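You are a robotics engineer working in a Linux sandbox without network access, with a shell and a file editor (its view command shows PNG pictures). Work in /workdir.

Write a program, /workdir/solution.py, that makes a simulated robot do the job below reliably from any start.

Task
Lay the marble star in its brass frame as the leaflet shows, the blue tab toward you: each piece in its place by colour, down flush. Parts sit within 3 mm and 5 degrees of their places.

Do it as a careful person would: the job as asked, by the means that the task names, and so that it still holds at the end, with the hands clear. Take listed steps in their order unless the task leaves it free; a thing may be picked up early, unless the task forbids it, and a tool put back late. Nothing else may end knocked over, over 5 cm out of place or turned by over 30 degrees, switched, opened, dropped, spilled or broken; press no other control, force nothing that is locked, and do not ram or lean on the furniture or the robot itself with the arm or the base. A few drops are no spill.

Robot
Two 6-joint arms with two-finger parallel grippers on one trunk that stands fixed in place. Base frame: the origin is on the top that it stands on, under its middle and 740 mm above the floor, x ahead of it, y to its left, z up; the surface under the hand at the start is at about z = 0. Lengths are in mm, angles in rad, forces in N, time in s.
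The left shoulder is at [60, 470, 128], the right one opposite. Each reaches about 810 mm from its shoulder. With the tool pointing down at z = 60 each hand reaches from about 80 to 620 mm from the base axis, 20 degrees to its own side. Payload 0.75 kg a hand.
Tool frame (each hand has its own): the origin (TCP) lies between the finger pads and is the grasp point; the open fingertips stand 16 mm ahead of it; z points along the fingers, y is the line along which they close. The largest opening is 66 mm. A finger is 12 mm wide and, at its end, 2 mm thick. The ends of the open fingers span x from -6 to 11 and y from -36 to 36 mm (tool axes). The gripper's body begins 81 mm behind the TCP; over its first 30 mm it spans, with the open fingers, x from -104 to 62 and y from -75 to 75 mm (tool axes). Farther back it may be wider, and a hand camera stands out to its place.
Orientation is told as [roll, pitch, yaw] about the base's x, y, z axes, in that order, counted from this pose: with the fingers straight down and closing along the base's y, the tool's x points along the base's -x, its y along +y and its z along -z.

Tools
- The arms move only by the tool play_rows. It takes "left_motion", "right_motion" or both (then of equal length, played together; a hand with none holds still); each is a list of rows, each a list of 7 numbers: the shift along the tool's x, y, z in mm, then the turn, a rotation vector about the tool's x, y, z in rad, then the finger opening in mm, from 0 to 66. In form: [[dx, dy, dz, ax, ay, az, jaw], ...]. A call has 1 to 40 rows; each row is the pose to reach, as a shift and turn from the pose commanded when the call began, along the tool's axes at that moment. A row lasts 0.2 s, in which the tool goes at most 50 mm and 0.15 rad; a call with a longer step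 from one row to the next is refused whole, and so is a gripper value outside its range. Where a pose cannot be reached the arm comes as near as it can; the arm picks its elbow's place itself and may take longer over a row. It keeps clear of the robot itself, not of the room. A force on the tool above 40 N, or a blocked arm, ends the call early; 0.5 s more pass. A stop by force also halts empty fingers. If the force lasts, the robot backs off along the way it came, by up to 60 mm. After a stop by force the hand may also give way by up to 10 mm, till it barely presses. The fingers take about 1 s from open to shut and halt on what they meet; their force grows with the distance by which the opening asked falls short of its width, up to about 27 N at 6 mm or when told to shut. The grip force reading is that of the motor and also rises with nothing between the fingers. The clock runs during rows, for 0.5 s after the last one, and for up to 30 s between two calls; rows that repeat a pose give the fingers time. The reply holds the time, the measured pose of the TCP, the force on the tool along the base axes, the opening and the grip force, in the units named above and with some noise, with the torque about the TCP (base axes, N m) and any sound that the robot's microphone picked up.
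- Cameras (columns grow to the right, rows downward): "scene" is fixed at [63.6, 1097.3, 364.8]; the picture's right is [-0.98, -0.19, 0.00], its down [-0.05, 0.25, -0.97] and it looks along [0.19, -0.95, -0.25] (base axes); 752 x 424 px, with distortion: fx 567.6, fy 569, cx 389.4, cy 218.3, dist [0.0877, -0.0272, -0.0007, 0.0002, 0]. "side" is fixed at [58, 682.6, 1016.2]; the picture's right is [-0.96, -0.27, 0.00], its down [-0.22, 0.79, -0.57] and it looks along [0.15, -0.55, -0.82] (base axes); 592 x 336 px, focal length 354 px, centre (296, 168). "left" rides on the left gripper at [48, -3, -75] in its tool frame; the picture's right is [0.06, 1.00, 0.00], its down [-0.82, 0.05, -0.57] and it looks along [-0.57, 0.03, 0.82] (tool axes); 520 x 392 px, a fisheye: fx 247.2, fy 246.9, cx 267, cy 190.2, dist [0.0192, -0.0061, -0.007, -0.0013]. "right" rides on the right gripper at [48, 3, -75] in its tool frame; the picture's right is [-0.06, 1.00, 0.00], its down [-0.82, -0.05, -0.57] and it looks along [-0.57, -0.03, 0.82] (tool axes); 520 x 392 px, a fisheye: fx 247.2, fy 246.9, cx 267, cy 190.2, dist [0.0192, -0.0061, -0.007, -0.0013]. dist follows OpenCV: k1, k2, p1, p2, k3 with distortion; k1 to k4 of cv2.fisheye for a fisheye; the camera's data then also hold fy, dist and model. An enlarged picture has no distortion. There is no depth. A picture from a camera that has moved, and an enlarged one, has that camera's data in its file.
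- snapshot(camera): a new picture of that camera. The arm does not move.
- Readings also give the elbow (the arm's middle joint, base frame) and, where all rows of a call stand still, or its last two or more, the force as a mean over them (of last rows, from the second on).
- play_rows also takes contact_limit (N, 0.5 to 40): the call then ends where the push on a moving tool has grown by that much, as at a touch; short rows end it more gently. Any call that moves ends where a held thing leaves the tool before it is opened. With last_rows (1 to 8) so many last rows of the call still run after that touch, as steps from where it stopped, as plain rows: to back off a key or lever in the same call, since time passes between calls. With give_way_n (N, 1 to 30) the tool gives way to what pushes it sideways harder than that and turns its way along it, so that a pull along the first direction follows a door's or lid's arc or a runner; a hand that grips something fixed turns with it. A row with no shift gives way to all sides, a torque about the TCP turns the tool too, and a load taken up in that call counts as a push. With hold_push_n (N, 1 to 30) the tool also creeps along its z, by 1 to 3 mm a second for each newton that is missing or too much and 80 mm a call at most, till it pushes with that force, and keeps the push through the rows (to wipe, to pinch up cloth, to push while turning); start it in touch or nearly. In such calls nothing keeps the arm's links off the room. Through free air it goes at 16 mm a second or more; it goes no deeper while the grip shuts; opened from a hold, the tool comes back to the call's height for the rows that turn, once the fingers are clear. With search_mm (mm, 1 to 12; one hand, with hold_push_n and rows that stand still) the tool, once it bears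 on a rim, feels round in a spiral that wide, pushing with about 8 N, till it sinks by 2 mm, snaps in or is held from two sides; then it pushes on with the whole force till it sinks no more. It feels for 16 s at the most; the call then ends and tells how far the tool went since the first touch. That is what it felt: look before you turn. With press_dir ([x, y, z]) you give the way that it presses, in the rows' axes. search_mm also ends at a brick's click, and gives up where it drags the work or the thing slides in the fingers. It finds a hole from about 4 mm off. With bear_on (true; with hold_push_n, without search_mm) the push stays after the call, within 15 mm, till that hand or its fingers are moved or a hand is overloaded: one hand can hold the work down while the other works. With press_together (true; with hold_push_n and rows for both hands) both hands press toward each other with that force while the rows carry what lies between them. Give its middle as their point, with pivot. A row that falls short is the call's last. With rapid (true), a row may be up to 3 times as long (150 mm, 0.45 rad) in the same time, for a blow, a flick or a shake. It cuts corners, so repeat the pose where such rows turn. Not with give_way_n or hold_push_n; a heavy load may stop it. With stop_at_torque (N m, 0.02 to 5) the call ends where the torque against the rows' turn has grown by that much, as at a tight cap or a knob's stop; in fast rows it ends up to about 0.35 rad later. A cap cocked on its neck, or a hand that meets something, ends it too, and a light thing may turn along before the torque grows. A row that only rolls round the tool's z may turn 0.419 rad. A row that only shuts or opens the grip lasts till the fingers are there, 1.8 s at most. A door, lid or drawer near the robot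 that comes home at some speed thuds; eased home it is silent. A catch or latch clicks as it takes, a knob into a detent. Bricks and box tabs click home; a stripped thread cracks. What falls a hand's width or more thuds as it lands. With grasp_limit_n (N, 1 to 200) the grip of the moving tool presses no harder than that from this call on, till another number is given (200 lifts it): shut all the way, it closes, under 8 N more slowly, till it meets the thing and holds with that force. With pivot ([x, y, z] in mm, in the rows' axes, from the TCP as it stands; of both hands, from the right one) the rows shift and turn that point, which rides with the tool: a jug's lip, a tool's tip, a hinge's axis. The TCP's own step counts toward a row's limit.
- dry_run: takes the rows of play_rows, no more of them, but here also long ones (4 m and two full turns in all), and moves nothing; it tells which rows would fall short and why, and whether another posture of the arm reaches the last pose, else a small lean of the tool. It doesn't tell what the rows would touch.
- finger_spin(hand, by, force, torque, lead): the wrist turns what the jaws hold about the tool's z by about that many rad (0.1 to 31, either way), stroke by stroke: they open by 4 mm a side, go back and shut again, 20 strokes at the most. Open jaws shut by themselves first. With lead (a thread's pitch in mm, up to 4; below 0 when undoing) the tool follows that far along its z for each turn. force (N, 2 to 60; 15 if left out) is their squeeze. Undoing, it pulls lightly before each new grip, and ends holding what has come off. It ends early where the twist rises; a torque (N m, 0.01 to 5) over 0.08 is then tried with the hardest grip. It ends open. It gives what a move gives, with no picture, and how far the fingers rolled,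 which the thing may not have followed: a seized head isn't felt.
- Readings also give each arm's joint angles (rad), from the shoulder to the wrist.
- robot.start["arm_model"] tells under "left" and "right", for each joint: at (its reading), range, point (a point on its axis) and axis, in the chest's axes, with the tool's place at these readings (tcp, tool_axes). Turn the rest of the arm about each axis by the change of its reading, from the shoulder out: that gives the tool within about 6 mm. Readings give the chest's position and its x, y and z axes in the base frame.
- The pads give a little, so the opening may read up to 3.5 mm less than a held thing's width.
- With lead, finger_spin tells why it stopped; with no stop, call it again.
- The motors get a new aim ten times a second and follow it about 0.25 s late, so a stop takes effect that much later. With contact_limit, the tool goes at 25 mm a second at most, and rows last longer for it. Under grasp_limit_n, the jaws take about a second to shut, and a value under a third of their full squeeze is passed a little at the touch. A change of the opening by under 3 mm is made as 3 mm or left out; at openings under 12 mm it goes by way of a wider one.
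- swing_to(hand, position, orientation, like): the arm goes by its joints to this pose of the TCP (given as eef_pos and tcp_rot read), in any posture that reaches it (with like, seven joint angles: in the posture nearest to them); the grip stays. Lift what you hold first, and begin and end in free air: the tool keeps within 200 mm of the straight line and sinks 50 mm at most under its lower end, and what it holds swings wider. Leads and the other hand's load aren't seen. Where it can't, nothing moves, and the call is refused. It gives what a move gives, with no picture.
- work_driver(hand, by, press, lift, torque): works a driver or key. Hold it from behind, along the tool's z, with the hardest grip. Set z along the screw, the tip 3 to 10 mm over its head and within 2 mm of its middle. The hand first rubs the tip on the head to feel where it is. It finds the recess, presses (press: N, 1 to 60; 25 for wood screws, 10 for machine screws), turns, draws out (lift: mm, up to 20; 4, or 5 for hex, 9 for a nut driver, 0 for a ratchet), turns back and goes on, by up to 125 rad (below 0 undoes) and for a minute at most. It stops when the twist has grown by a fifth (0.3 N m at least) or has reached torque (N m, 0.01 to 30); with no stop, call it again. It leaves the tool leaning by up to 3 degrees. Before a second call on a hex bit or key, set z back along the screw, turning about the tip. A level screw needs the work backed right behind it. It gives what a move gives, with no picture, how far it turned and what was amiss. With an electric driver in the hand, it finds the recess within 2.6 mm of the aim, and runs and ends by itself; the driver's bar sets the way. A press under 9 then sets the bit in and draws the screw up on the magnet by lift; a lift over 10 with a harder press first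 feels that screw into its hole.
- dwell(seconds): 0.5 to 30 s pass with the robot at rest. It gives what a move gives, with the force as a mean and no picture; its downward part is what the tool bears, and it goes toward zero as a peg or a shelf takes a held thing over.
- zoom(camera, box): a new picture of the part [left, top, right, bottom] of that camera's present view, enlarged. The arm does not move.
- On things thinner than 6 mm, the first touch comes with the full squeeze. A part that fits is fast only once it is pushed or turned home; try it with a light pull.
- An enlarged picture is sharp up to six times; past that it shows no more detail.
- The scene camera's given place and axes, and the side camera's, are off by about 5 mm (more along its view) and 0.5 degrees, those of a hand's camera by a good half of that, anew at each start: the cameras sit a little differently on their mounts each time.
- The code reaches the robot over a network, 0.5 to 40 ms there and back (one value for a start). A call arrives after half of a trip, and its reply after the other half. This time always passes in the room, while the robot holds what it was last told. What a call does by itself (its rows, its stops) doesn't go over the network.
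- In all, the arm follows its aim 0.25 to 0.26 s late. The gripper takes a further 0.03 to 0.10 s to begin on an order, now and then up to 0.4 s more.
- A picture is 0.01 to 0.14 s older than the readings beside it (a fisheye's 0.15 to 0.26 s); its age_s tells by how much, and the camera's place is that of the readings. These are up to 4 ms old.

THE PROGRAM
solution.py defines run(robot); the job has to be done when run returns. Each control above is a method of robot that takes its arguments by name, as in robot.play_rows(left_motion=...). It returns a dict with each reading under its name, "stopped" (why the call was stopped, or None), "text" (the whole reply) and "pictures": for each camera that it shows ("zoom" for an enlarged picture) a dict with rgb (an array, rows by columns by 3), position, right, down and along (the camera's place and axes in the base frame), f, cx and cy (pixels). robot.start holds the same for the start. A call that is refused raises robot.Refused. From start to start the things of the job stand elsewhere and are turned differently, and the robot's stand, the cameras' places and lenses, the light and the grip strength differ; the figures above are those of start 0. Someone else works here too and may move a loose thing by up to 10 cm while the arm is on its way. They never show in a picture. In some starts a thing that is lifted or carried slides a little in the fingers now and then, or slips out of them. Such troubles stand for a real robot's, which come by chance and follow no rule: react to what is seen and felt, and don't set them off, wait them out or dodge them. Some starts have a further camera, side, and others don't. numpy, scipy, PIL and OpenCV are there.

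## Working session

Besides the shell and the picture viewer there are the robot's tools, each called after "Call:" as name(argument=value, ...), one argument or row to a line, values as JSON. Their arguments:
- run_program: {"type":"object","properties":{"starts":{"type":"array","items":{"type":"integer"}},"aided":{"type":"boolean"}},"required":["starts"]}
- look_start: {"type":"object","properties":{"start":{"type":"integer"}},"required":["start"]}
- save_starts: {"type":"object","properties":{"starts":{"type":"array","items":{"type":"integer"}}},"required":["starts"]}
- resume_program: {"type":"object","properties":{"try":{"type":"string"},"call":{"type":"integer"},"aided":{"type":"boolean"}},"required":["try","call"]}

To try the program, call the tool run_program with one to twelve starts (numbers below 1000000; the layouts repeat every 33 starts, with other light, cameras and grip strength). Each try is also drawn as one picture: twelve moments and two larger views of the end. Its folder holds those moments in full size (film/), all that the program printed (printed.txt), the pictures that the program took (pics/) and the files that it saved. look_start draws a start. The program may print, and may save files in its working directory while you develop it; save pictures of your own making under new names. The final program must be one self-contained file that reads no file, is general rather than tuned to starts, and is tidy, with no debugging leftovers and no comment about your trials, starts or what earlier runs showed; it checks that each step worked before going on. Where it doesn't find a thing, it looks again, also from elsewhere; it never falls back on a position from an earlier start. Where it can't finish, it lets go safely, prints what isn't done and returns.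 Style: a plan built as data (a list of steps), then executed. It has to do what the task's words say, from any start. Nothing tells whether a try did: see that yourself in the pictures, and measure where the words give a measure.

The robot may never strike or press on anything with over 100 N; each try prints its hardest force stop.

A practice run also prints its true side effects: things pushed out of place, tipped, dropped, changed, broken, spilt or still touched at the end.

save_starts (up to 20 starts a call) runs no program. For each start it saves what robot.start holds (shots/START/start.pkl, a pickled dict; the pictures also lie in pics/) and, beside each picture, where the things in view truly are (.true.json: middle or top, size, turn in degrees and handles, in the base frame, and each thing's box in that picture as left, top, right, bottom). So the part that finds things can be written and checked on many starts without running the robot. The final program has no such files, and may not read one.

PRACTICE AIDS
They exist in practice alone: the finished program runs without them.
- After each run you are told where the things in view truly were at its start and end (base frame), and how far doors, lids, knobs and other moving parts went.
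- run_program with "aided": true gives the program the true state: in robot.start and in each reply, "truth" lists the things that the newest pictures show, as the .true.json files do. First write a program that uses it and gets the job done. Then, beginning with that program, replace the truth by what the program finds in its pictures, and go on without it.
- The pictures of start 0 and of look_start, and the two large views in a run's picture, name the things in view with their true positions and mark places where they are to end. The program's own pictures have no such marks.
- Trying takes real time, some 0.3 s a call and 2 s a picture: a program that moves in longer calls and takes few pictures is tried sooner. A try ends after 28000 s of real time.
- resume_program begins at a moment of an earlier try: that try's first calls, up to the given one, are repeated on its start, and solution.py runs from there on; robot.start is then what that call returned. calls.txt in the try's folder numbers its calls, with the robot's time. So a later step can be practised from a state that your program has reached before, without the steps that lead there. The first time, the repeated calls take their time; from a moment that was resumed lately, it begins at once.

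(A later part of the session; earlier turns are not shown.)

```bash
cd /workdir && cat src/5_scene.py src/6_job.py
```

```text
# ---------------------------------------------------------------- the table and the ways across it

BITE = 7.0              # how far the fingertips reach down the sides of a piece
SPARE = 14.0            # how much wider than a piece the fingers come down
CARRY = 54.0            # height of a piece's underside on its way
PADS = flat(PAD_X, 0, TIP_Z - BITE / 2)


def tool_pose(x, y, z, yaw=0.0, pitch=0.0):
    return flat(x, y, z, yaw) @ pose(turn([0, pitch, 0]) @ DOWN)


def hand_points(gap):
    """Points round the fingers and, with a margin, round the gripper's body and the wrist, in the tool's axes."""
    y = gap / 2
    boxes = [(-2, 9, y, 16), (-2, 9, y + 2, 16), (-4, 11, y + 4, 8), (-7, 15, y + 11, -5), (-16, 28, y + 38, -26),
             (-38, 42, 88, -55), (-38, 42, 88, -105), (-80, 70, 35, -62), (-130, 70, 35, -78), (-130, 70, 35, -125),
             (-45, 45, 45, -170), (-45, 45, 45, -225)]
    return np.array([[x, side * wide, z] for back, front, wide, z in boxes
                     for x in (back, (back + front) / 2, front) for side in (-1, 1)]
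                    + [[x, 0, z] for back, front, _, z in boxes[7:] for x in (back, front)])


def grip_on(shape, side, lean):
    """The tool's pose, in a piece's axes, that takes it by a pair of its sides."""
    n = normals(shape.outline)[side]
    depth = BITE - 4 * abs(lean)
    return tool_pose(0, 0, -depth, np.arctan2(n[1], n[0]) - np.pi / 2, lean) @ flat(-PAD_X, 0, -TIP_Z)


def opening_for(shape):
    return min(OPEN, shape.width + SPARE)


class Scene:
    """What stands on the table, as far as it has been seen."""

    def __init__(self, arms):
        self.frame = self.sheet = None
        self.laid, self.loose = {}, []
        self.posts = [(0, 0, 52, 58), (0, 0, 36, 105), (-12, 0, 32, 190), (-45, 0, 40, 330)]    # x, y, radius, top
        for arm in arms:
            x, y, _ = arm.chain.shoulder
            self.posts += [(x, y, 106, 22), (x, y, 68, 78), (x, y, 50, 200), (x - 130, y, 70, 70)]

    def fixture_distance(self, X):
        """At most how far the points are from the robot's stand, the frame and the leaflet."""
        posts = list(self.posts)
        if self.frame is not None:
            posts += [(*self.frame[:2, 3], FRAME_RADIUS, FLUSH_Z), (*apply(self.frame, [-140, 0, 0])[:2], 28, 16)]
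        distances = [np.maximum(np.hypot(X[..., 0] - x, X[..., 1] - y) - radius, X[..., 2] - top)
                     for x, y, radius, top in posts]
        if self.sheet is not None:
            u, v, out = np.moveaxis(apply(inverse(self.sheet), X), -1, 0)
            distances.append(np.max([abs(u) - SHEET[2, 0] - 6, v - SHEET[2, 1] - 6, out], 0))
        return np.min(distances, 0)

    def clearance(self, X, but=None):
        """The least distance of the points from everything but one piece."""
        least = self.fixture_distance(X).min()
        for piece in self.loose:
            if piece is not but:
                local = apply(inverse(piece.pose), X)
                beside, above = -depth_in(piece.shape.outline, local), abs(local[:, 2] + THICK / 2) - THICK / 2
                least = min(least, np.maximum(beside, above).min())
        return least

    def bare(self, X):
        return (self.fixture_distance(X * [1, 1, 0]) > 0) & (abs(X[..., 1]) < 640) & (X[..., 0] > -40)

    def hide_fixtures(self, view):
        ring = np.stack([np.cos(np.arange(12) * np.pi / 6), np.sin(np.arange(12) * np.pi / 6)], 1)
        bodies = [np.concatenate([at_height([x, y] + radius * ring, z) for z in (0, top)])
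                  for x, y, radius, top in self.posts if top < 110]
        for body in bodies + [apply(self.sheet, at_height(SHEET, 0))]:
            if apply(inverse(view.camera), body)[:, 2].min() > 20:
                view.hidden |= view.mask(body)

    def note(self, piece):
        """Keep a sighting of a piece in place of earlier ones at that spot."""
        self.loose = [other for other in self.loose if np.linalg.norm(other.place - piece.place) > 24] + [piece]

    def note_pieces(self, view):
        self.hide_fixtures(view)
        pieces = find_pieces(view, self.bare)
        for piece in pieces:
            self.note(piece)
        return pieces

    def free_spots(self, near):
        """Places on the table with room for a piece and the fingers round it, the nearest first."""
        grid = at_height(np.mgrid[60:520:15, -400:401:15].reshape(2, -1).T, 0)
        room = self.fixture_distance(grid)
        for piece in self.loose:
            room = np.minimum(room, -depth_in(piece.shape.outline, apply(inverse(piece.pose), grid)))
        cost = np.linalg.norm(grid[:, :2] - near, axis=1) + 4 * np.maximum(0, 62 - room)
        return [grid[k, :2] for k in np.argsort(cost) if room[k] > 48]


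@dataclass
class Route:
    """A way for one arm to bring a piece to a target pose."""
    cost: float
    arm: Arm
    piece: Piece
    grip: np.ndarray
    target: np.ndarray


class Planner:
    def __init__(self, arms, scene):
        self.arms, self.scene = arms, scene

    def strain(self, arm, piece, grip, but=None):
        """How awkward it is to hold a piece at its pose; infinite if it cannot be done."""
        tool = piece.pose @ grip
        ends = [tool, raised(tool, max(12, CARRY + THICK - piece.pose[2, 3]))]
        reach = max(arm.reach_for(T) for T in ends)
        if reach > MAX_REACH - 3:
            return np.inf
        points = np.concatenate([apply(T, hand_points(opening_for(piece.shape))) for T in ends])
        over_frame = np.linalg.norm(piece.place[:2] - self.scene.frame[:2, 3]) < FRAME_RADIUS
        room = self.scene.clearance(points[points[:, 2] > FLUSH_Z + 15] if over_frame else points, but)
        if room < 1:
            return np.inf
        joints = [arm.joints_for(T) for T in ends]
        if not all(arm.chain.allows(q, 0.12) for q in joints):
            return np.inf
        return max(0, reach - 570) / 15 + max(0, 10 - room) / 4 + 0.15 * joints[0][5] ** 2

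    def route(self, pieces, targets, leans):
        """The easiest route for any of the pieces to any of the targets, or None."""
        best = Route(np.inf, None, None, None, None)
        for lean, arm, side in product(leans, self.arms, range(4)):
            grip, toll = grip_on(pieces[0].shape, side, lean), 4 * abs(lean)
            if toll >= best.cost:
                continue
            start, piece = min(((self.strain(arm, piece, grip, piece), piece) for piece in pieces), key=first)
            if toll + start >= best.cost:
                continue
            end, target = self.easiest(arm, piece, grip, targets)
            if toll + start + end < best.cost:
                best = Route(toll + start + end, arm, piece, grip, target)
        return best if best.arm else None

    def easiest(self, arm, piece, grip, targets):
        return min(((self.strain(arm, Piece(piece.colour, T), grip, piece), T) for T in targets), key=first)

    def relay(self, pieces, targets):
        """A route to a spot on the table from which a piece can be brought to one of the targets."""
        shape, found = pieces[0].shape, []
        for x, y in self.scene.free_spots([130, 0])[:60]:
            for yaw in np.arange(0, shape.period, EIGHTH):
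                spot = flat(x, y, THICK, yaw)
                onward = self.route([Piece(pieces[0].colour, spot)], targets, FINE_LEANS)
                route = onward and self.route(pieces, turns(spot, shape), ALL_LEANS)
                if route:
                    found.append((route.cost + onward.cost, route))
            if len(found) >= 8:
                break
        return min(found, key=first)[1] if found else None

    def way(self, arm, goal, held=None):
        """Poses through which the hand, with the piece in it, gets to the goal and touches nothing."""
        points = hand_points(OPEN) if held is None else np.r_[hand_points(held.shape.width),
                                                              apply(held.pose, held.shape.corners)]
        start = arm.tool

        def at_hub(T, radius, z):
            p = arm.chain.shoulder * [1, 1, 0] + [0.7 * radius, -0.7 * radius * arm.side, z]
            return flat(*p, arm.bearing(p) - arm.bearing(T[:3, 3])) @ pose(T[:3, :3])

        def room(way):
            poses = [T for a, b in zip([start] + way, way) for T in arm.line(a, b, 20)]
            if not all(140 < arm.reach_for(T) < MAX_REACH + 4 for T in poses):
                return -np.inf
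            return self.scene.clearance(np.concatenate([apply(T, points) for T in poses]))

        low = max(start[2, 3], goal[2, 3])
        ways = [[goal]] + [[at_hub(start, radius, z), at_hub(goal, radius, z), goal]
                           for z in (low, low + 60, low + 160) for radius in (330, 260, 400)]
        enough = min(12, 0.7 * min(self.scene.clearance(apply(T, points)) for T in (start, goal)))
        return next((way for way in ways if room(way) > enough), None) or max(ways, key=room)


FINE_LEANS = (0, 0.3, -0.3)
ALL_LEANS = FINE_LEANS + (0.55, -0.55)


def first(entry):
    return entry[0]


def turns(T, shape):
    """The poses in which a piece covers the same place."""
    return [T @ flat(0, 0, 0, yaw) for yaw in np.arange(0, 2 * np.pi - 0.1, shape.period)]


# ---------------------------------------------------------------- the job

# Poses of the left hand (x, y, z, yaw, pitch); the right hand's are their mirror images.
PARK = (320, 470, 280, 0, 0)
SURVEY = [(520, 440, 290, 0, -0.1), (520, 270, 300, 0, -0.3), (460, 360, 280, 0, 0.15), (390, 380, 280, 0, 0.35),
          (290, 300, 280, 0, 0.35), (190, 260, 280, 0, 0.35), (170, 130, 260, 0, 0.2), (300, 80, 220, 0, 0.35)]
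SECOND_SURVEY = [(400, 520, 230, 0.8, 0), (560, 400, 200, 0.3, -0.2), (450, 300, 220, -0.8, 0),
                 (320, 380, 220, 1.5, 0), (320, 230, 200, -1.5, 0), (200, 250, 220, -2.4, 0),
                 (130, 170, 200, -1.6, 0), (260, 60, 200, -1.2, 0)]
# The same, but from the middle of the frame.
FRAME_LOOKS = [(0, 40, 130, -1.9, 0), (-60, 0, 90, -0.5, 0), (0, 70, 80, 0.9, 0), (30, 90, 100, -1.2, 0),
               (-70, -30, 140, 0.3, 0.15)]
LEAFLET_LOOKS = [(10, 70, 230, -0.3, -0.9), (-30, 110, 250, -0.4, -0.85), (-20, 20, 200, -0.1, -0.7)]


class Failure(Exception):
    """The job cannot be finished."""


@dataclass
class Step:
    colour: str
    pocket: Cell

    def __str__(self):
        return f"{self.colour} {self.pocket.shape.name} at {np.degrees(self.pocket.bearing):.0f} degrees"


class Job:
    def __init__(self, robot):
        self.robot = robot
        self.arms = [Arm(robot, hand) for hand in ("left", "right")]
        self.scene = Scene(self.arms)
        self.planner = Planner(self.arms, self.scene)
        self.working = None         # the arm that is away from its parking place
        self.held = None            # the piece in its hand, with its pose in the tool's axes

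    # -------- moving about

    def station(self, arm, entry, origin=(0, 0)):
        """The pose for an entry of the tables above, drawn in toward the shoulder as far as need be."""
        x, y, z, yaw, pitch = entry
        return arm.within_reach(tool_pose(origin[0] + x, origin[1] + y * arm.side, z, yaw * arm.side, pitch))

    def rise(self, arm, z):
        if arm.tool[2, 3] < z - 5:
            arm.move(arm.within_reach(raised(arm.tool, z - arm.tool[2, 3])))

    def travel(self, arm, goal):
        if self.working not in (None, arm):
            self.park(self.working)
        self.working = arm
        self.rise(arm, CARRY + THICK)
        arm.move(*self.planner.way(arm, goal, self.held), stride=30 if self.held else 42)

    def park(self, arm):
        self.travel(arm, self.station(arm, PARK))
        self.working = None

    # -------- getting to know the table

    def prepare(self):
        """Calibrate, find the frame, the leaflet and the pieces, and return the plan."""
        for arm in self.arms:
            arm.take_command()
            self.rise(arm, PARK[2])
            self.park(arm)
        shots, sightings, reading = [], [], None
        for arm in self.arms:
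            own = [self.shoot(arm, entry) for entry in SURVEY]
            arm.learn_camera(own)
            sightings += self.sight_frame(arm, own, sightings)
            reading = reading or self.study_leaflet(arm)
            if self.scene.sheet is not None:
                self.measure_frame(arm, sightings)
            shots += [(arm, shot) for shot in own]
        if reading is None:
            raise Failure("the leaflet could not be read")
        for arm in self.arms:
            if sum(sighting.arm is arm for sighting in sightings) < 3:
                self.measure_frame(arm, sightings)
        seen = []
        for arm, shot in shots:
            seen += self.scene.note_pieces(arm.view(*shot))
        for piece in sorted(seen, key=lambda piece: piece.merit):
            self.scene.note(piece)
        order, pattern = reading
        pockets = sorted(POCKETS, key=lambda cell: -max(
            np.linalg.norm((self.scene.frame @ cell.pose)[:3, 3] - arm.chain.shoulder) for arm in self.arms))
        return [Step(colour, cell) for colour in order for cell in pockets if pattern[cell] == colour]

    def shoot(self, arm, entry):
        self.travel(arm, self.station(arm, entry))
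        return arm.shoot()

    def sight_frame(self, arm, shots, others):
        for shot in chain(shots[::-1], (self.shoot(arm, entry) for entry in SECOND_SURVEY[::-1])):
            view = arm.view(*shot)
            fit = find_frame(view)
            if fit:
                sighting = Sighting(arm, shot[1], inverse(view.camera) @ fit.pose)
                self.scene.frame = calibrate(others + [sighting])
                return [sighting]
        raise Failure("the frame was not found")

    def measure_frame(self, arm, sightings):
        """Calibrate the arm by looking at the frame from several sides."""
        for entry in FRAME_LOOKS:
            self.travel(arm, self.station(arm, entry, self.scene.frame[:2, 3]))
            arm.dwell()
            view = arm.look()
            fit = fit_frame(view, self.scene.frame, {}, (12, 8, 6, 4, 2, 2), (8, 8, 8, 0.04, 0.04, 0.04))
            if fit.support > 0.75 and fit.count > 100:
                sightings.append(Sighting(arm, arm.q, inverse(view.camera) @ fit.pose))
                self.scene.frame = calibrate(sightings)
        if sum(sighting.arm is arm for sighting in sightings) < 3:
            raise Failure(f"the {arm.hand} arm could not be calibrated")
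        self.scene.sheet = self.sheet_on_frame(sightings)

    def study_leaflet(self, arm):
        for entry in LEAFLET_LOOKS:
            self.travel(arm, self.station(arm, entry, self.scene.frame[:2, 3]))
            view = arm.look()
            sheet = find_leaflet(view, self.scene.frame)
            if sheet is not None:
                self.scene.sheet = sheet
                reading = read_leaflet(view, sheet)
                if reading:
                    return reading
        return None
```

```bash
cd /workdir && cat dev/exp4.py dev/util.py dev/logger.py dev/replay.py dev/collect.py dev/b14.py; ls dev runs
```

```text
np.set_printoptions(suppress=True,precision=2,linewidth=200)
def tp(x,y,z,yaw=0,pitch=0): return pose(turn(UP*yaw)@turn([0,pitch,0])@DOWN,(x,y,z))
def setup(robot,a,s):
    a.take_command(); a.move(tp(300,470*s,280)); ms=[]
    for T in (tp(350,400*s,280),tp(300,60*s,220,0,.35)):
        a.move(T); v=a.look(); v0=View(v.picture,v.camera,v.gains); f=fit_fingers(v0,a.tool,66)
        ms.append(unscrew(inverse(a.read_mount)@inverse(f.pose)@v.camera))
    a.mount=a.finger_mount=a.read_mount@screw(np.mean(ms,0))
    v=a.look(); f=find_frame(v); a.gains=white_balance(v,f.pose); own=[Sighting(a,a.q,inverse(v.camera)@f.pose)]; F,r=calibrate(own); c=F[:3,3]
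    for dx,dy,z,yaw,pit in((0,40,130,-1.9,0),(-60,0,90,-0.5,0),(0,70,80,0.9,0),(30,90,100,-1.2,0)):
        T=tp(c[0]+dx,c[1]+dy*s,z,yaw*s,pit)
        while not a.reaches(T): T=flat(-5,10*s,0)@T
        a.move(T); v=a.look(); f=fit_frame(v,F,{},(12,8,6,4,2,2),(8,8,8,.04,.04,.04))
        own.append(Sighting(a,a.q,inverse(v.camera)@f.pose)); F,r=calibrate(own)
    print('frame',unscrew(F),r.std(0))
    return F
def grasp(shape,k,depth=8):
    n=normals(shape.outline)[k]
    return flat(0,0,-depth,np.arctan2(n[1],n[0])-np.pi/2)@pose(DOWN)@flat(-PAD_X,0,-TIP_Z)
def d6(T): return unscrew(T)*[1,1,1,57.3,57.3,57.3]
def run(robot):
    a=Arm(robot,'left'); F=setup(robot,a,1); laid={}
    ps=[t for t in robot.start['truth'] if t['centre'][1]>100 and 170<np.hypot(t['centre'][0]-60,t['centre'][1]-470)<540 and (t['centre'][0]<430 or t['centre'][1]>380)]
    for t in ps[:6]:
        col=t['name'].split()[0]; sh=SHAPES[col]; P=flat(*t['centre'][:2],18,np.radians(t['yaw'])+(np.pi/4 if sh is SQUARE else 0))
        opts=[]
        for c in POCKETS:
            if c.shape is not sh or c in laid: continue
            for k in range(4):
                for m in np.arange(0,6.2,sh.period):
                    G=grasp(sh,k); tgt=c.pose@flat(0,0,0,m)
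                    if a.reaches(raised(P@G,60)) and a.reaches(P@G) and a.reaches(raised(F@tgt@G,50)) and a.reaches(F@tgt@G):
                        opts.append((abs(a.joints_for(P@G)[5])+abs(a.joints_for(F@tgt@G)[5])+c.bearing*2,len(opts),c,G,tgt))
        if not opts: continue
        _,_,c,G,tgt=min(opts); print('==',col,POCKETS.index(c),'t',a.reply['t'])
        a.jaw=66; a.move(flat(0,0,max(0,90-a.tool[2,3]))@a.tool,raised(P@G,60))
        P=fit_piece(a.look(),sh,P,[8,8,3,.005,.005,.15],10).pose
        a.jaw=min(66,sh.width+14); a.move(raised(P@G,16))
        f=fit_piece(a.look(),sh,P,[3,3,2,.005,.005,.05],4); print('near',d6(inverse(P)@f.pose),f.support); P=f.pose
        a.settle(P@G,16); print('at grasp',d6(inverse(P@G)@a.tool),a.gap)
        a.grip(0); print('gap',a.gap,a.read('grip_force'),a.read('ft_force')); H=inverse(a.tool)@P; a.load=0.1
        a.move(raised(a.tool,50))
        f=fit_piece(a.look(),sh,a.tool@H,[2,2,2,.03,.03,.03],4); H=inverse(a.tool)@f.pose; print('held',d6(G@H),f.support)
        L=F
        a.move(raised(F@tgt,THICK+22)@inverse(H))
        for h in (8,-1.5,-1.5,-9):
            goal=raised(L@tgt,THICK+h)@inverse(H); a.settle(goal)
            v=a.look(); g=fit_piece(v,sh,a.tool@H,[1,1,1,.02,.02,.02],3); H=inverse(a.tool)@g.pose
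            v.hidden|=v.mask(apply(g.pose,sh.corners),4); f=fit_frame(v,L,laid); L=f.pose
            print(' h',h,'track',d6(inverse(goal)@a.tool),'piece in pocket',d6(inverse(L@tgt)@g.pose)-[0,0,18,0,0,0],'held',d6(G@H),'sup %.2f %.2f %d'%(g.support,f.support,f.count),a.read('ft_force'))
        a.grip(sh.width+10); a.load=0; a.jaw=66; a.move(raised(a.tool,35))
        v=a.look(); laid[c]=col; L=fit_frame(v,L,laid).pose; g=fit_piece(v,sh,L@tgt,[1,1,5,.05,.05,.02],4); print('laid',d6(inverse(L@tgt)@g.pose),g.support)
    a.move(raised(a.tool,60),tp(300,470,280))
import sys,glob,pickle,types,numpy as np,cv2
np.set_printoptions(suppress=True,linewidth=200,precision=2)
def lib():
    m=types.ModuleType('S'); sys.modules['S']=m
    exec(compile(''.join(open(f).read() for f in sorted(glob.glob('/workdir/src/*.py'))),'/workdir/solution.py','exec'),m.__dict__); return m
S=lib()
def load(run):
    log=pickle.load(open(f'{run}/log.pkl','rb'))
    for n,k,d in log:
        for p in d.get('pictures',{}).values(): p['rgb']=cv2.imdecode(p['rgb'],1)
    return log
class Fake:
    def __init__(s,log): s.start=log[0][2]
def shots(run):
    log=load(run); arms={h:S.Arm(Fake(log),h) for h in('left','right')}
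    return log,arms,[(h,tag,log[i][2]['pictures'][h],q,qc) for h,tag,i,q,qc in pickle.load(open(f'{run}/meta.pkl','rb'))]
def view(a,p,q,gap=66):
    v=S.View(p,a.tool_at(q)@a.mount,a.gains); v.hide_fingers(a.tool_at(q),gap); return v
def tile(ims,cols,name='z',scale=1):
    h=max(i.shape[0] for i in ims);w=max(i.shape[1] for i in ims); rows=-(-len(ims)//cols)
    W=np.zeros((rows*h,cols*w,3),np.uint8)
    for k,i in enumerate(ims): W[k//cols*h:k//cols*h+i.shape[0],k%cols*w:k%cols*w+i.shape[1]]=np.clip(i,0,255)
    if scale!=1: W=cv2.resize(W,None,fx=scale,fy=scale,interpolation=cv2.INTER_AREA if scale<1 else cv2.INTER_CUBIC)
    cv2.imwrite(f'/workdir/view/{name}.png',W[...,::-1])
def calibrated(run,verbose=False):
    log,arms,sh=shots(run); sights=[]
    for h,a in arms.items():
        ms=[]
        for hh,tag,p,q,qc in sh:
            if hh==h and tag in('survey','frame'):
                v=S.View(p,a.tool_at(q)@a.read_mount,a.gains); f=S.fit_fingers(v,a.tool_at(q),66)
                ms.append(S.unscrew(S.inverse(a.read_mount)@S.inverse(f.pose)@v.camera))
        a.mount=a.finger_mount=a.read_mount@S.screw(np.median(ms,0))
        a.gains=S.white_balance([view(a,p,q) for hh,tag,p,q,qc in sh if hh==h and tag=='survey'])
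        if verbose: print(h,'mount',np.median(ms,0)*[1,1,1,57,57,57],np.std(ms,0)*[1,1,1,57,57,57])
        for hh,tag,p,q,qc in sh:
            if hh!=h or tag not in('frame','calib'): continue
            v=view(a,p,q)
            if tag=='frame':
                f=S.find_frame(v); own=[]
            else:
                f=S.fit_frame(v,F,{},(12,8,6,4,2,2),(8,8,8,.04,.04,.04))
            own.append(S.Sighting(a,q,S.inverse(v.camera)@f.pose))
            F,r=S.calibrate(own)
            if verbose: print('  ',tag,round(f.support,2),f.count,S.unscrew(F),end=';')
        sights+=own
    F,r=S.calibrate(sights)
    if verbose:
        print('\nframe',S.unscrew(F),'rms',np.sqrt((r**2).mean(0)))
        for h,a in arms.items(): print(h,'off',np.degrees(a.offsets),'stand',S.unscrew(a.stand)*[1,1,1,57,57,57],'gains',a.gains)
    return log,arms,sh,F
def true_pose(t):
    col=t['name'].split()[0]; sh=S.SHAPES[col]
    return col,sh,S.flat(t['centre'][0],t['centre'][1],t['centre'][2]+9,np.radians(t['yaw'])+(np.pi/4 if sh is S.SQUARE else 0))
def draw(im,v,T,edges,col=(255,0,255),k=1):
    for u in v.pixels(S.apply(T,edges.points)):
        cv2.circle(im,tuple(np.round(((u+.5)*k-.5)*8).astype(int)),6,col,-1,cv2.LINE_AA,3)
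def crop(v,T,sh,size=200,guess=None):
    uv=v.pixels(S.apply(T,sh.corners)); c=(uv.min(0)+uv.max(0))/2; r=(uv.max(0)-uv.min(0)).max()*.65+4; k=size/(2*r)
    M=np.array([[k,0,size/2-k*c[0]],[0,k,size/2-k*c[1]]]); im=cv2.warpAffine(np.clip(v.rgb,0,255).astype(np.uint8),M,(size,size),flags=cv2.INTER_CUBIC)
    for P,col in((guess,(0,255,255)),(T,(255,0,255))):
        if P is None: continue
        e=S.outline_edges(sh,(S.inverse(P)@v.camera)[:3,3]); uv=v.pixels(S.apply(P,e.points))
        for u in uv[v.shows(uv)]: cv2.circle(im,tuple(np.round((M[:,:2]@u+M[:,2])*8).astype(int)),5,col,-1,cv2.LINE_AA,3)
    return im


# ---- dev only
import pickle as _pk, time as _time, traceback as _tb
class _Logger:
    def __init__(s, robot):
        s._r=robot; s.start=robot.start; s.Refused=robot.Refused
        s.log=[('start',{},s._pack(robot.start))]; s.t0=_time.time()
    def _pack(s,r,pics=True):
        d={k:v for k,v in r.items() if k!='pictures'}
        d['pictures']={c:{**p,'rgb':cv2.imencode('.png',np.array(p['rgb']))[1]} for c,p in r.get('pictures',{}).items()} if pics else {}
        return d
    def __getattr__(s,name):
        def f(**k):
            try: r=getattr(s._r,name)(**k)
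            except s.Refused as e:
                s.log.append((name,k,{'refused':str(e)})); print('REFUSED',name,e); raise
            s.log.append((name,k,s._pack(r,name in('snapshot','zoom')))); return r
        return f
_run=run
def run(robot):
    L=_Logger(robot)
    try: _run(L)
    finally:
        _pk.dump(L.log,open('log.pkl','wb')); print('wall %.0f s'%(_time.time()-L.t0))
from util import *
class Done(Exception): pass
class Replay:
    class Refused(Exception): pass
    def __init__(s,log): s.log=log; s.start=log[0][2]; s.i=0
    def __getattr__(s,name):
        def f(**k):
            s.i+=1
            if s.i>=len(s.log): raise Done()
            n,kk,d=s.log[s.i]
            assert n==name,(s.i,n,name)
            if 'refused' in d: raise s.Refused(d['refused'])
            return d
        return f
def program(run):
    src=open(f'{run}/solution.py').read().split('# ---- dev only')[0]
    m=types.ModuleType('P'); sys.modules['P']=m; exec(compile(src,f'{run}/solution.py','exec'),m.__dict__); return m
def run(robot):
    arms=[Arm(robot,h) for h in('left','right')]; meta=[]
    def tp(x,y,z,yaw=0,pitch=0): return pose(turn(UP*yaw)@turn([0,pitch,0])@DOWN,(x,y,z))
    def shot(a,tag):
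        v=a.look(); meta.append((a.hand,tag,len(robot.log)-1,a.q.copy(),a.chain.solve(a.command,a.q))); return v
    for a,s in zip(arms,(1,-1)):
        a.take_command(); a.move(tp(320,470*s,280),stride=45)
    for a,s in zip(arms,(1,-1)):
        for x,y,z,yaw,pit in((520,440,290,0,-.1),(520,270,300,0,-.3),(460,360,280,0,.15),(390,380,280,0,.35),(290,300,280,0,.35),(190,260,280,0,.35),(170,130,260,0,.2)):
            a.move(tp(x,y*s,z,yaw*s,pit),stride=45); shot(a,'survey')
        a.move(tp(300,80*s,220,0,0.35)); v=shot(a,'frame'); a.gains=v.gains
        m=TopView(v,0); v=View(v.picture,v.camera,np.array([190,155,110])/np.median(m.rgb[m.seen],0)); v.hide_fingers(a.tool,66); f=find_frame(v)
        print(a.hand,f and (round(f.support,2),f.count,unscrew(f.pose).round(2)))
        c=f.pose[:3,3] if f else [320,0,0]
        a.move(tp(c[0]+20,c[1]+70*s,230,-.3*s,-0.9)); shot(a,'leaflet')
        for dx,dy,z,yaw,pit in((0,40,130,-1.9,0),(-60,0,90,-0.5,0),(0,70,80,0.9,0),(30,90,100,-1.2,0)):
            T=tp(c[0]+dx,c[1]+dy*s,z,yaw*s,pit)
            while not a.reaches(T): T=flat(-5,10*s,0)@T
            a.move(T); shot(a,'calib')
        a.move(tp(300,200*s,200),tp(320,470*s,280),stride=45)
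    import pickle; pickle.dump(meta,open('meta.pkl','wb'))
from util import *
import time
ims=[];miss=[]
for k in (5,6,10,14,18,20,21,31):
    truth,arms,sh,F=pickle.load(open(f'd{k}.pkl','rb')); T=[true_pose(t) for t in truth]; n=np.zeros(16,int); err=[]; t0=time.time()
    for h,t,p,q,qc in sh:
        if t=='leaflet':
            v=view(arms[h],p,q); L=S.find_leaflet(v,F); r=L is not None and S.read_leaflet(v,L); print(r and ''.join(c[0] for c in r[0])+' '+''.join(c[0] for c in r[1].values()),end=' ')
    def bare(X):
        ok=np.linalg.norm(X[...,:2]-F[:2,3],axis=-1)>140
        return ok
    for h,t,p,q,qc in sh:
        if t not in('survey','frame'): continue
        v=view(arms[h],p,q); v.hidden|=v.mask(S.apply(L,S.at_height(S.SHEET,0)),2)
        ps=S.find_pieces(v,bare); hit=set()
        for pc in ps:
            d=[np.linalg.norm(pc.pose[:2,3]-x[2][:2,3])+(100 if x[0]!=pc.colour else 0) for x in T]; i=np.argmin(d)
            if d[i]<15: n[i]+=1; hit.add(i); err.append([d[i],abs(np.degrees(S.wrap(S.yaw_of(pc.pose)-S.yaw_of(T[i][2]),pc.shape.period)))])
            else: print('FALSE',pc.colour,pc.pose[:3,3],round(pc.merit),end=' '); ims.append(crop(v,pc.pose,pc.shape,130))
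        for i,(c,s,P) in enumerate(T):
            d=v.camera[:3,3]-P[:3,3]
            if i not in hit and v.shows(v.pixels(S.apply(P,s.corners))).all() and d[2]/np.linalg.norm(d)>.65: miss.append(crop(v,P,s,130))
    print(k,n,np.max(err,0),round(time.time()-t0,1))
print(len(ims),len(miss)); tile(ims+[np.zeros((1,1,3))]+miss,12)
dev:
a1.py
a2.py
a3.py
a4.py
a5.py
a6.py
a7.py
a8.py
a9.py
b1.py
b10.py
b11.py
b12.py
b13.py
b14.py
b15.py
b16.py
b2.py
b3.py
b4.py
b5.py
b6.py
b7.py
b8.py
b9.py
base.py
cam.py
collect.py
cov.py
d10.pkl
d14.pkl
d18.pkl
d20.pkl
d21.pkl
d31.pkl
d5.pkl
d6.pkl
exp1.py
exp2.py
exp3.py
exp4.py
held.pkl
kin.py
logger.py
replay.py
sights.pkl
trk0.py
util.py

runs:
003_start0
004_start0
005_start0
006_start0
007_start0
008_start1
008_start2
009_start0
009_start2
010_start10
010_start14
010_start18
010_start20
010_start21
010_start31
010_start5
010_start6
```

View /workdir/start0/pics/000_side.png

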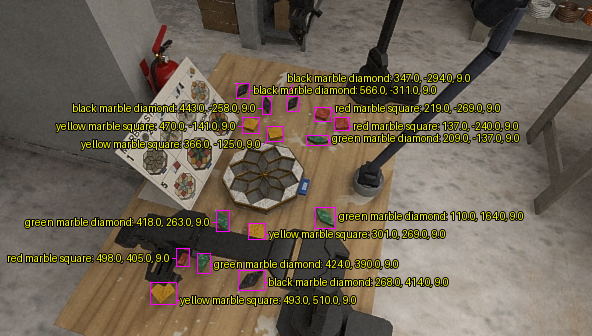

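```bash
cd /workdir && ls runs/009_start0 runs/009_start0/pics | head -40; cat runs/009_start0/printed.txt | head -60; cd dev && timeout 500 python b14.py
```

```text
runs/009_start0:
calls.txt
film
film.png
log.pkl
pics
printed.txt
solution.py

runs/009_start0/pics:
000_left.json
000_left.png
000_right.json
000_right.png
000_scene.json
000_scene.png
000_side.json
000_side.png
004_left.json
004_left.png
007_left.json
007_left.png
008_left.json
008_left.png
011_left.json
011_left.png
013_left.json
013_left.png
016_left.json
016_left.png
019_left.json
019_left.png
021_left.json
021_left.png
023_left.json
023_left.png
028_left.json
028_left.png
033_left.json
033_left.png
frame [339.09  65.73  29.5    0.     0.    -0.01] [0.28 0.42 0.49 0.75 0.33 0.43]
== green 0 t 25.0
near [-0.41  0.34 -0.64  0.06  0.01  0.02] 0.9875
at grasp [-0.83 -0.07  0.71  0.12  0.03 -0.06] 48.0
gap 32.9 26.8 [ 2.  -2.8 -0.6]
held [ 0.77 -0.37  1.67 -0.56  0.29 -0.  ] 1.0
 h 8 track [-0.77 -0.03 -1.13  0.19 -0.21 -0.15] piece in pocket [ 0.18 -0.2   9.24  1.58 -0.34 -0.53] held [ 1.78 -0.83  2.41  0.76 -0.19 -0.69] sup 0.77 0.99 214 [ 1.7 -1.8 -2.3]
 h -1.5 track [-0.42  0.14 -0.45  0.04 -0.21  0.01] piece in pocket [-0.74  0.18 -1.01  0.21 -0.19  0.39] held [ 1.19 -0.58  2.35  0.87 -0.49 -0.33] sup 0.87 0.99 182 [ 7.3 -9.5 -0.4]
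 h -1.5 track [-0.68 -0.82 -0.03 -0.06 -0.11  0.02] piece in pocket [-0.29  1.12 -1.27 -0.49  0.1  -0.06] held [ 1.07 -0.53  2.35  0.37 -0.56 -0.34] sup 0.87 1.00 190 [ 1.   0.7 -1.5]
 h -9 track [ 0.08 -0.56  0.34  0.12  0.04 -0.  ] piece in pocket [ 0.04  0.49 -9.41  0.07  0.16  0.07] held [ 1.11 -0.58  2.35  0.32 -0.47 -0.29] sup 0.98 0.99 179 [ 5.2 -6.9 -0.8]
laid [-0.1   0.15 -1.47  1.19  0.97  0.23] 0.975
== green 1 t 64.7
near [ 0.7   0.77 -0.59  0.01 -0.02 -0.11] 0.9375
at grasp [ 0.53 -0.91 -1.07 -0.04  0.09  0.27] 47.9
gap 32.9 27.0 [ 2.2 -0.9  0.7]
held [ 0.61  0.41 -0.22 -0.51  0.19 -0.21] 0.9344262295081968
 h 8 track [-0.1   0.35  0.23  0.03  0.02 -0.21] piece in pocket [-0.57  0.51  7.79 -0.11  0.07  0.48] held [ 0.55  0.39  0.14 -0.54  0.38  0.06] sup 0.84 0.98 229 [ 5.7 -6.5 -0.4]
 h -1.5 track [ 0.91 -0.45 -0.12  0.04  0.03  0.02] piece in pocket [-1.1  -1.18 -0.98  0.44 -0.04  0.21] held [ 0.06  0.13  0.66 -0.04  0.32  0.27] sup 0.66 0.97 209 [ 2.4 -2.4 -0.7]
 h -1.5 track [ 0.7  -0.24  1.58  0.22  0.26 -0.06] piece in pocket [-1.27 -0.88 -2.4   0.02  0.05  0.15] held [-0.62 -0.18  1.21  0.26  0.18  0.39] sup 0.70 0.99 220 [ 3.1 -2.  -2.3]
 h -9 track [ 0.26  0.32 -1.67 -0.15 -0.13 -0.22] piece in pocket [-0.01  0.09 -7.25  0.05 -0.16 -0.02] held [-0.26 -0.22  1.39  0.16  0.08  0.15] sup 0.83 1.00 212 [ 4.6 -6.3  1. ]
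laid [ 0.29 -0.15  1.62 -0.46  0.42  0.37] 1.0
== green 2 t 104.1
near [ 0.36 -0.19 -0.17 -0.    0.02 -0.17] 0.9875
at grasp [ 0.38 -0.27  0.63 -0.05  0.04  0.22] 47.9
gap 32.9 26.7 [ 2.9 -2.6  1.3]
held [0.35 0.32 1.03 0.16 0.34 0.17] 1.0
 h 8 track [ 0.46 -0.12 -1.33  0.09  0.    0.08] piece in pocket [-0.75 -0.58  9.17 -0.25 -0.29  0.21] held [0.33 0.19 1.2  0.04 0.08 0.37] sup 0.75 0.98 225 [-0.7  1.3  0.3]
 h -1.5 track [-1.08 -0.2  -0.32  0.01 -0.06  0.08] piece in pocket [ 1.12  0.46 -1.1  -0.   -0.08 -0.15] held [0.38 0.16 1.41 0.05 0.06 0.34] sup 0.80 0.99 221 [ 5.5 -7.   0.5]
 h -1.5 track [ 0.19 -1.    1.7   0.04  0.25 -0.08] piece in pocket [ 0.02 -1.05 -3.08  0.01  0.13  0.08] held [0.17 0.08 1.46 0.09 0.03 0.31] sup 0.80 1.00 212 [-0.8  0.2 -3.4]
 h -9 track [ 0.45  0.44 -0.97 -0.12  0.04 -0.04] piece in pocket [-0.47  0.02 -7.7  -0.03 -0.08 -0.14] held [ 0.27 -0.03  1.75  0.03 -0.11  0.16] sup 0.86 1.00 201 [ 3.3 -7.8 -0.2]
laid [-0.28  0.13 -0.65  1.59 -0.12  0.07] 0.975
== black 3 t 143.2
near [ 0.17 -1.06 -1.07  0.02  0.05 -0.18] 1.0
at grasp [ 0.14  0.57 -0.16 -0.01  0.07  0.1 ] 47.9
gap 32.9 26.9 [-0.8 -0.4 -0.1]
held [ 0.68 -0.26  0.41  0.48 -0.42  0.15] 0.9838709677419355
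 h 8 track [-0.63 -0.81 -0.22 -0.02 -0.2   0.13] piece in pocket [-0.34 -0.76  6.74  0.39  0.3  -0.29] held [ 0.31 -0.16 -0.66  0.87  0.15 -0.14] sup 0.92 1.00 233 [-0.2  1.1 -2.5]
 h -1.5 track [ 0.58 -0.12  1.43  0.07  0.07  0.  ] piece in pocket [-0.36 -0.07 -3.59 -0.39  0.27 -0.02] held [ 0.42 -0.22 -1.01  0.49  0.31 -0.13] sup 0.92 1.00 212 [ 4.2 -6.  -2.5]
 h -1.5 track [ 0.11 -0.13  0.81 -0.05  0.04  0.05] piece in pocket [-0.18  0.05 -2.12  0.04  0.29 -0.02] held [ 0.49 -0.2  -1.04  0.51  0.57 -0.14] sup 0.89 1.00 213 [ 0.9 -0.7 -2.7]
 h -9 track [-0.08  0.29  0.08 -0.04  0.05 -0.07] piece in pocket [ 0.1   0.04 -9.18  0.11 -0.33  0.07] held [ 0.55 -0.21 -1.09  0.56  0.21 -0.14] sup 0.87 1.00 211 [ 1.  -3.8 -1.4]
laid [-0.88 -0.1  -0.23 -1.29  0.73  0.38] 0.7875
== yellow 8 t 186.0
near [ 0.61  1.12 -0.94  0.12 -0.13 -0.33] 1.0
at grasp [ 0.72 -0.54 -0.27 -0.01  0.08  0.01] 62.9
gap 48.3 26.9 [-2.4  0.   0.1]
held [ 0.14  0.24  0.46  0.53 -0.76 -0.01] 0.8771929824561403
 h 8 track [ 0.9  -0.07  3.23 -0.02  0.14 -0.01] piece in pocket [-1.42 -1.72  5.19  1.18 -0.26  0.4 ] held [-0.72 -0.73  1.08  1.49 -1.01  0.46] sup 0.70 0.97 171 [ 11.9 -12.4   0.1]
 h -1.5 track [-0.27  0.47  1.6   0.03  0.07  0.21] piece in pocket [-2.27 -1.7  -3.84 -0.49  0.55 -0.43] held [-2.57 -2.67  0.79  1.23 -0.54  0.2 ] sup 0.70 0.94 148 [-3.5  3.  -4.3]
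 h -1.5 track [ 1.01 -0.93  0.13  0.03  0.35  0.04] piece in pocket [-0.21 -1.22 -1.33 -0.91  0.84 -0.08] held [-2.64 -2.77  0.78  0.62  0.13  0.15] sup 0.68 0.94 153 [-2.   1.9 -2.1]
 h -9 track [ 1.61 -0.53 -4.23 -0.01  0.2   0.13] piece in pocket [-0.58 -1.41 -4.95  1.04 -0.74  0.26] held [-2.27 -2.36  0.52  1.71 -0.76  0.5 ] sup 0.57 0.94 147 [-7.1  7.3  0.7]
laid [-0.43 -1.41  6.44  8.57 -8.12  0.13] 0.925
== red 9 t 225.2
near [ 0.93 -0.37 -0.45  0.07 -0.05 -0.09] 0.9125
at grasp [-1.48 -0.09 -1.05 -0.03 -0.32 -0.19] 63.0
gap 48.3 26.7 [ 6.3 -1.1  0.5]
held [-3.25 -3.25  0.93  3.24 -4.29 -0.84] 0.8928571428571429
 h 8 track [-0.75  0.02  2.03  0.04  0.14 -0.12] piece in pocket [ 0.18 -0.25  6.35  1.18 -0.29  0.65] held [-3.57 -3.47  1.17  4.22 -4.55 -0.33] sup 0.93 0.96 140 [-4.8  4.7 -4.6]
 h -1.5 track [ 1.12 -0.79  0.84  0.01  0.06  0.11] piece in pocket [-0.56 -1.38 -2.41  0.21  0.11 -0.08] held [-3.56 -3.53  1.25  4.52 -4.48 -0.26] sup 0.91 0.95 124 [-0.7  0.4 -3.4]
 h -1.5 track [ 1.05 -0.71  0.6  -0.08  0.16  0.15] piece in pocket [-0.37 -1.43 -1.88  0.31  0.17 -0.11] held [-3.54 -3.59  1.25  4.87 -4.46 -0.23] sup 0.93 0.95 126 [ 3.3 -2.7 -1.4]
 h -9 track [ 1.77 -0.7   1.32 -0.16  0.22 -0.02] piece in pocket [-0.76 -1.14 -9.94 -2.3   2.34  0.01] held [-3.27 -2.67  1.42  2.7  -2.37 -0.21] sup 0.88 0.93 115 [10.3 -9.5  0.6]
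gbyr gbgbgbgbyryryryr gbyr gbgbgbgbyryryryr FALSE black [ 95.62 549.64  18.83] 43 FALSE black [ 21.07 386.41  18.11] 48 FALSE black [ 35.75 -13.88  17.99] 46 FALSE black [ 15.74 390.96  19.87] 58 FALSE black [146.32 433.19  17.45] 65 FALSE black [ 668.02 -164.61   17.84] 37 FALSE black [ 149.63 -435.62   18.58] 60 FALSE black [ 149.51 -434.23   17.97] 46 FALSE black [  30.61 -385.21   17.72] 49 FALSE black [  98.79 -384.52   17.68] 49 FALSE black [ 148.84 -493.57   19.39] 56 5 [7 6 4 6 6 5 4 6 5 8 7 7 4 6 6 4] [11.58  2.62] 29.5
gbyr gbgbgbgbyryryryr gbyr gbgbgbgbyryryryr FALSE black [144.74 500.7   17.38] 48 FALSE black [137.82 437.63  18.81] 53 FALSE black [ 92.94 551.3   17.86] 53 FALSE black [ 90.49 386.03  17.28] 45 FALSE black [ 20.83 385.17  17.51] 51 FALSE black [34.84 -6.5  18.09] 33 FALSE black [ 24.16 379.27  18.3 ] 60 FALSE black [619.9  -73.31  18.24] 40 FALSE black [685.68 -64.65  16.78] 38 FALSE black [ 152.18 -501.92   17.39] 37 FALSE black [ 148.89 -502.23   18.4 ] 49 FALSE black [-43.27  65.94  17.28] 43 FALSE black [ 36.05 -16.64  17.98] 49 FALSE black [ 148.31 -434.16   18.26] 48 FALSE black [  29.   -384.66   17.95] 48 FALSE black [32.31 15.48 18.02] 47 FALSE black [ 148.36 -496.67   18.56] 49 FALSE black [  34.44 -379.13   18.35] 59 6 [2 7 5 4 5 5 5 6 7 5 3 7 4 5 5 4] [11.12  1.95] 28.6
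gbyr gbgbgbgbyryryryr gbyr gbgbgbgbyryryryr FALSE black [147.76 497.69  17.5 ] 38 FALSE black [ 98.36 550.96  18.66] 59 FALSE black [ 26.53 387.38  18.06] 41 FALSE black [-36.68 568.03  18.66] 55 FALSE black [142.48 451.78  19.49] 47 FALSE black [120.54 417.68  19.53] 43 FALSE black [ 140.05 -502.39   17.47] 48 FALSE black [  92.68 -549.89   17.71] 58 FALSE black [ -25.06 -563.71   18.78] 45 FALSE black [  92.72 -384.68   17.51] 40 FALSE black [  21.91 -383.84   17.72] 49 FALSE black [10.97 -2.47 18.03] 44 FALSE black [29.79 19.3  17.5 ] 40 10 [6 5 5 8 6 6 5 3 5 7 5 3 6 5 3 4] [13.26  1.37] 30.3
gbyr gbgbgbgbyryryryr gbyr gbgbgbgbyryryryr FALSE black [43.56 17.13 18.42] 45 FALSE black [154.94 434.16  17.55] 47 FALSE black [118.9  538.85  17.83] 45 FALSE black [152.09 497.26  19.25] 39 FALSE black [ 39.49 378.77  17.78] 59 FALSE black [ 43.27 -17.7   17.9 ] 50 FALSE black [  26.3  -384.92   18.  ] 50 FALSE black [ 7.42 58.4  17.8 ] 36 14 [4 2 6 6 4 5 6 1 5 7 5 6 4 3 3 6] [14.24  2.34] 26.7
gbyr gbgbgbgbyryryryr gbyr gbgbgbgbyryryryr FALSE black [148.94 435.25  18.31] 54 FALSE black [42.01  9.87 17.66] 49 FALSE black [ 29.49 384.54  18.26] 50 FALSE black [149.34 494.17  18.73] 53 FALSE black [ 561.45 -673.44   19.96] 45 FALSE black [ -43.1  -557.57   17.87] 49 FALSE black [-14.42 -32.04  17.98] 43 18 [5 7 3 4 3 4 6 2 3 5 5 7 4 4 3 6] [9.01 2.99] 25.9
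gbyr gbgbgbgbyryryryr gbyr gbgbgbgbyryryryr FALSE black [150.8  503.25  18.42] 49 FALSE black [47.21 13.68 17.58] 51 FALSE black [ 34.83 380.37  17.89] 50 FALSE black [ 641.71 -100.85   19.8 ] 46 FALSE black [647.54 -85.9   17.61] 27 FALSE black [ 148.93 -434.9    18.63] 61 FALSE black [ 105.47 -547.32   18.43] 48 FALSE black [-43.89  66.18  17.94] 46 FALSE black [ -8.68 -31.1   18.33] 54 FALSE black [  32.25 -386.3    18.84] 56 FALSE black [ 102.88 -385.92   17.72] 50 FALSE black [40.13  7.39 18.14] 42 20 [5 6 2 4 4 6 6 4 6 8 5 6 5 4 4 6] [9.8  1.84] 28.0
gbyr gbgbgbgbyryryryr gbyr gbgbgbgbyryryryr FALSE black [642.29 137.24  17.86] 39 FALSE black [ 69.84 491.63  19.21] 49 FALSE black [154.37 503.85  17.38] 59 FALSE black [133.46 417.09  18.12] 63 FALSE black [ 78.72 528.01  18.46] 38 FALSE black [37.72 -4.11 17.68] 41 FALSE black [ 34.18 385.72  17.46] 47 FALSE black [105.02 385.78  17.49] 37 FALSE black [151.49 497.37  18.77] 38 FALSE black [ 39.94 379.84  17.92] 63 FALSE black [  9.11 411.78  18.13] 36 FALSE black [158.61 438.2   18.9 ] 43 FALSE black [ 647.21 -188.48   18.22] 35 FALSE black [ 765.19 -319.41   18.85] 41 FALSE black [44.51 -0.03 18.21] 34 FALSE black [ 101.13 -547.51   19.28] 50 FALSE black [  95.24 -386.37   17.61] 46 FALSE black [  30.35 -384.72   18.14] 41 FALSE black [  11.1  -600.58   19.16] 54 21 [5 5 6 5 4 3 5 6 4 5 5 5 2 7 5 5] [11.77  2.65] 29.9
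gbyr gbgbgbgbyryryryr gbyr gbgbgbgbyryryryr FALSE black [143.55 434.72  18.52] 60 FALSE black [ 98.96 547.74  17.95] 55 FALSE black [ 94.8  385.85  17.36] 47 FALSE black [40.97 12.8  17.9 ] 41 FALSE black [143.3  436.45  17.94] 49 FALSE black [ 27.32 379.21  18.15] 57 FALSE black [627.6  -81.95  17.87] 38 FALSE black [ 152.61 -503.84   17.94] 53 FALSE black [ 107.98 -551.9    17.39] 49 FALSE black [ 100.36 -386.28   17.68] 49 FALSE black [41.61 -9.13 17.14] 45 FALSE black [ -15.69 -571.66   18.48] 53 FALSE black [36.49  5.12 17.91] 27 FALSE black [ 101.47 -380.36   18.47] 63 FALSE black [ 158.44 -430.63   17.97] 57 31 [6 6 6 5 4 4 6 4 5 7 5 3 6 6 3 7] [8.3  1.69] 28.2
103 8
```

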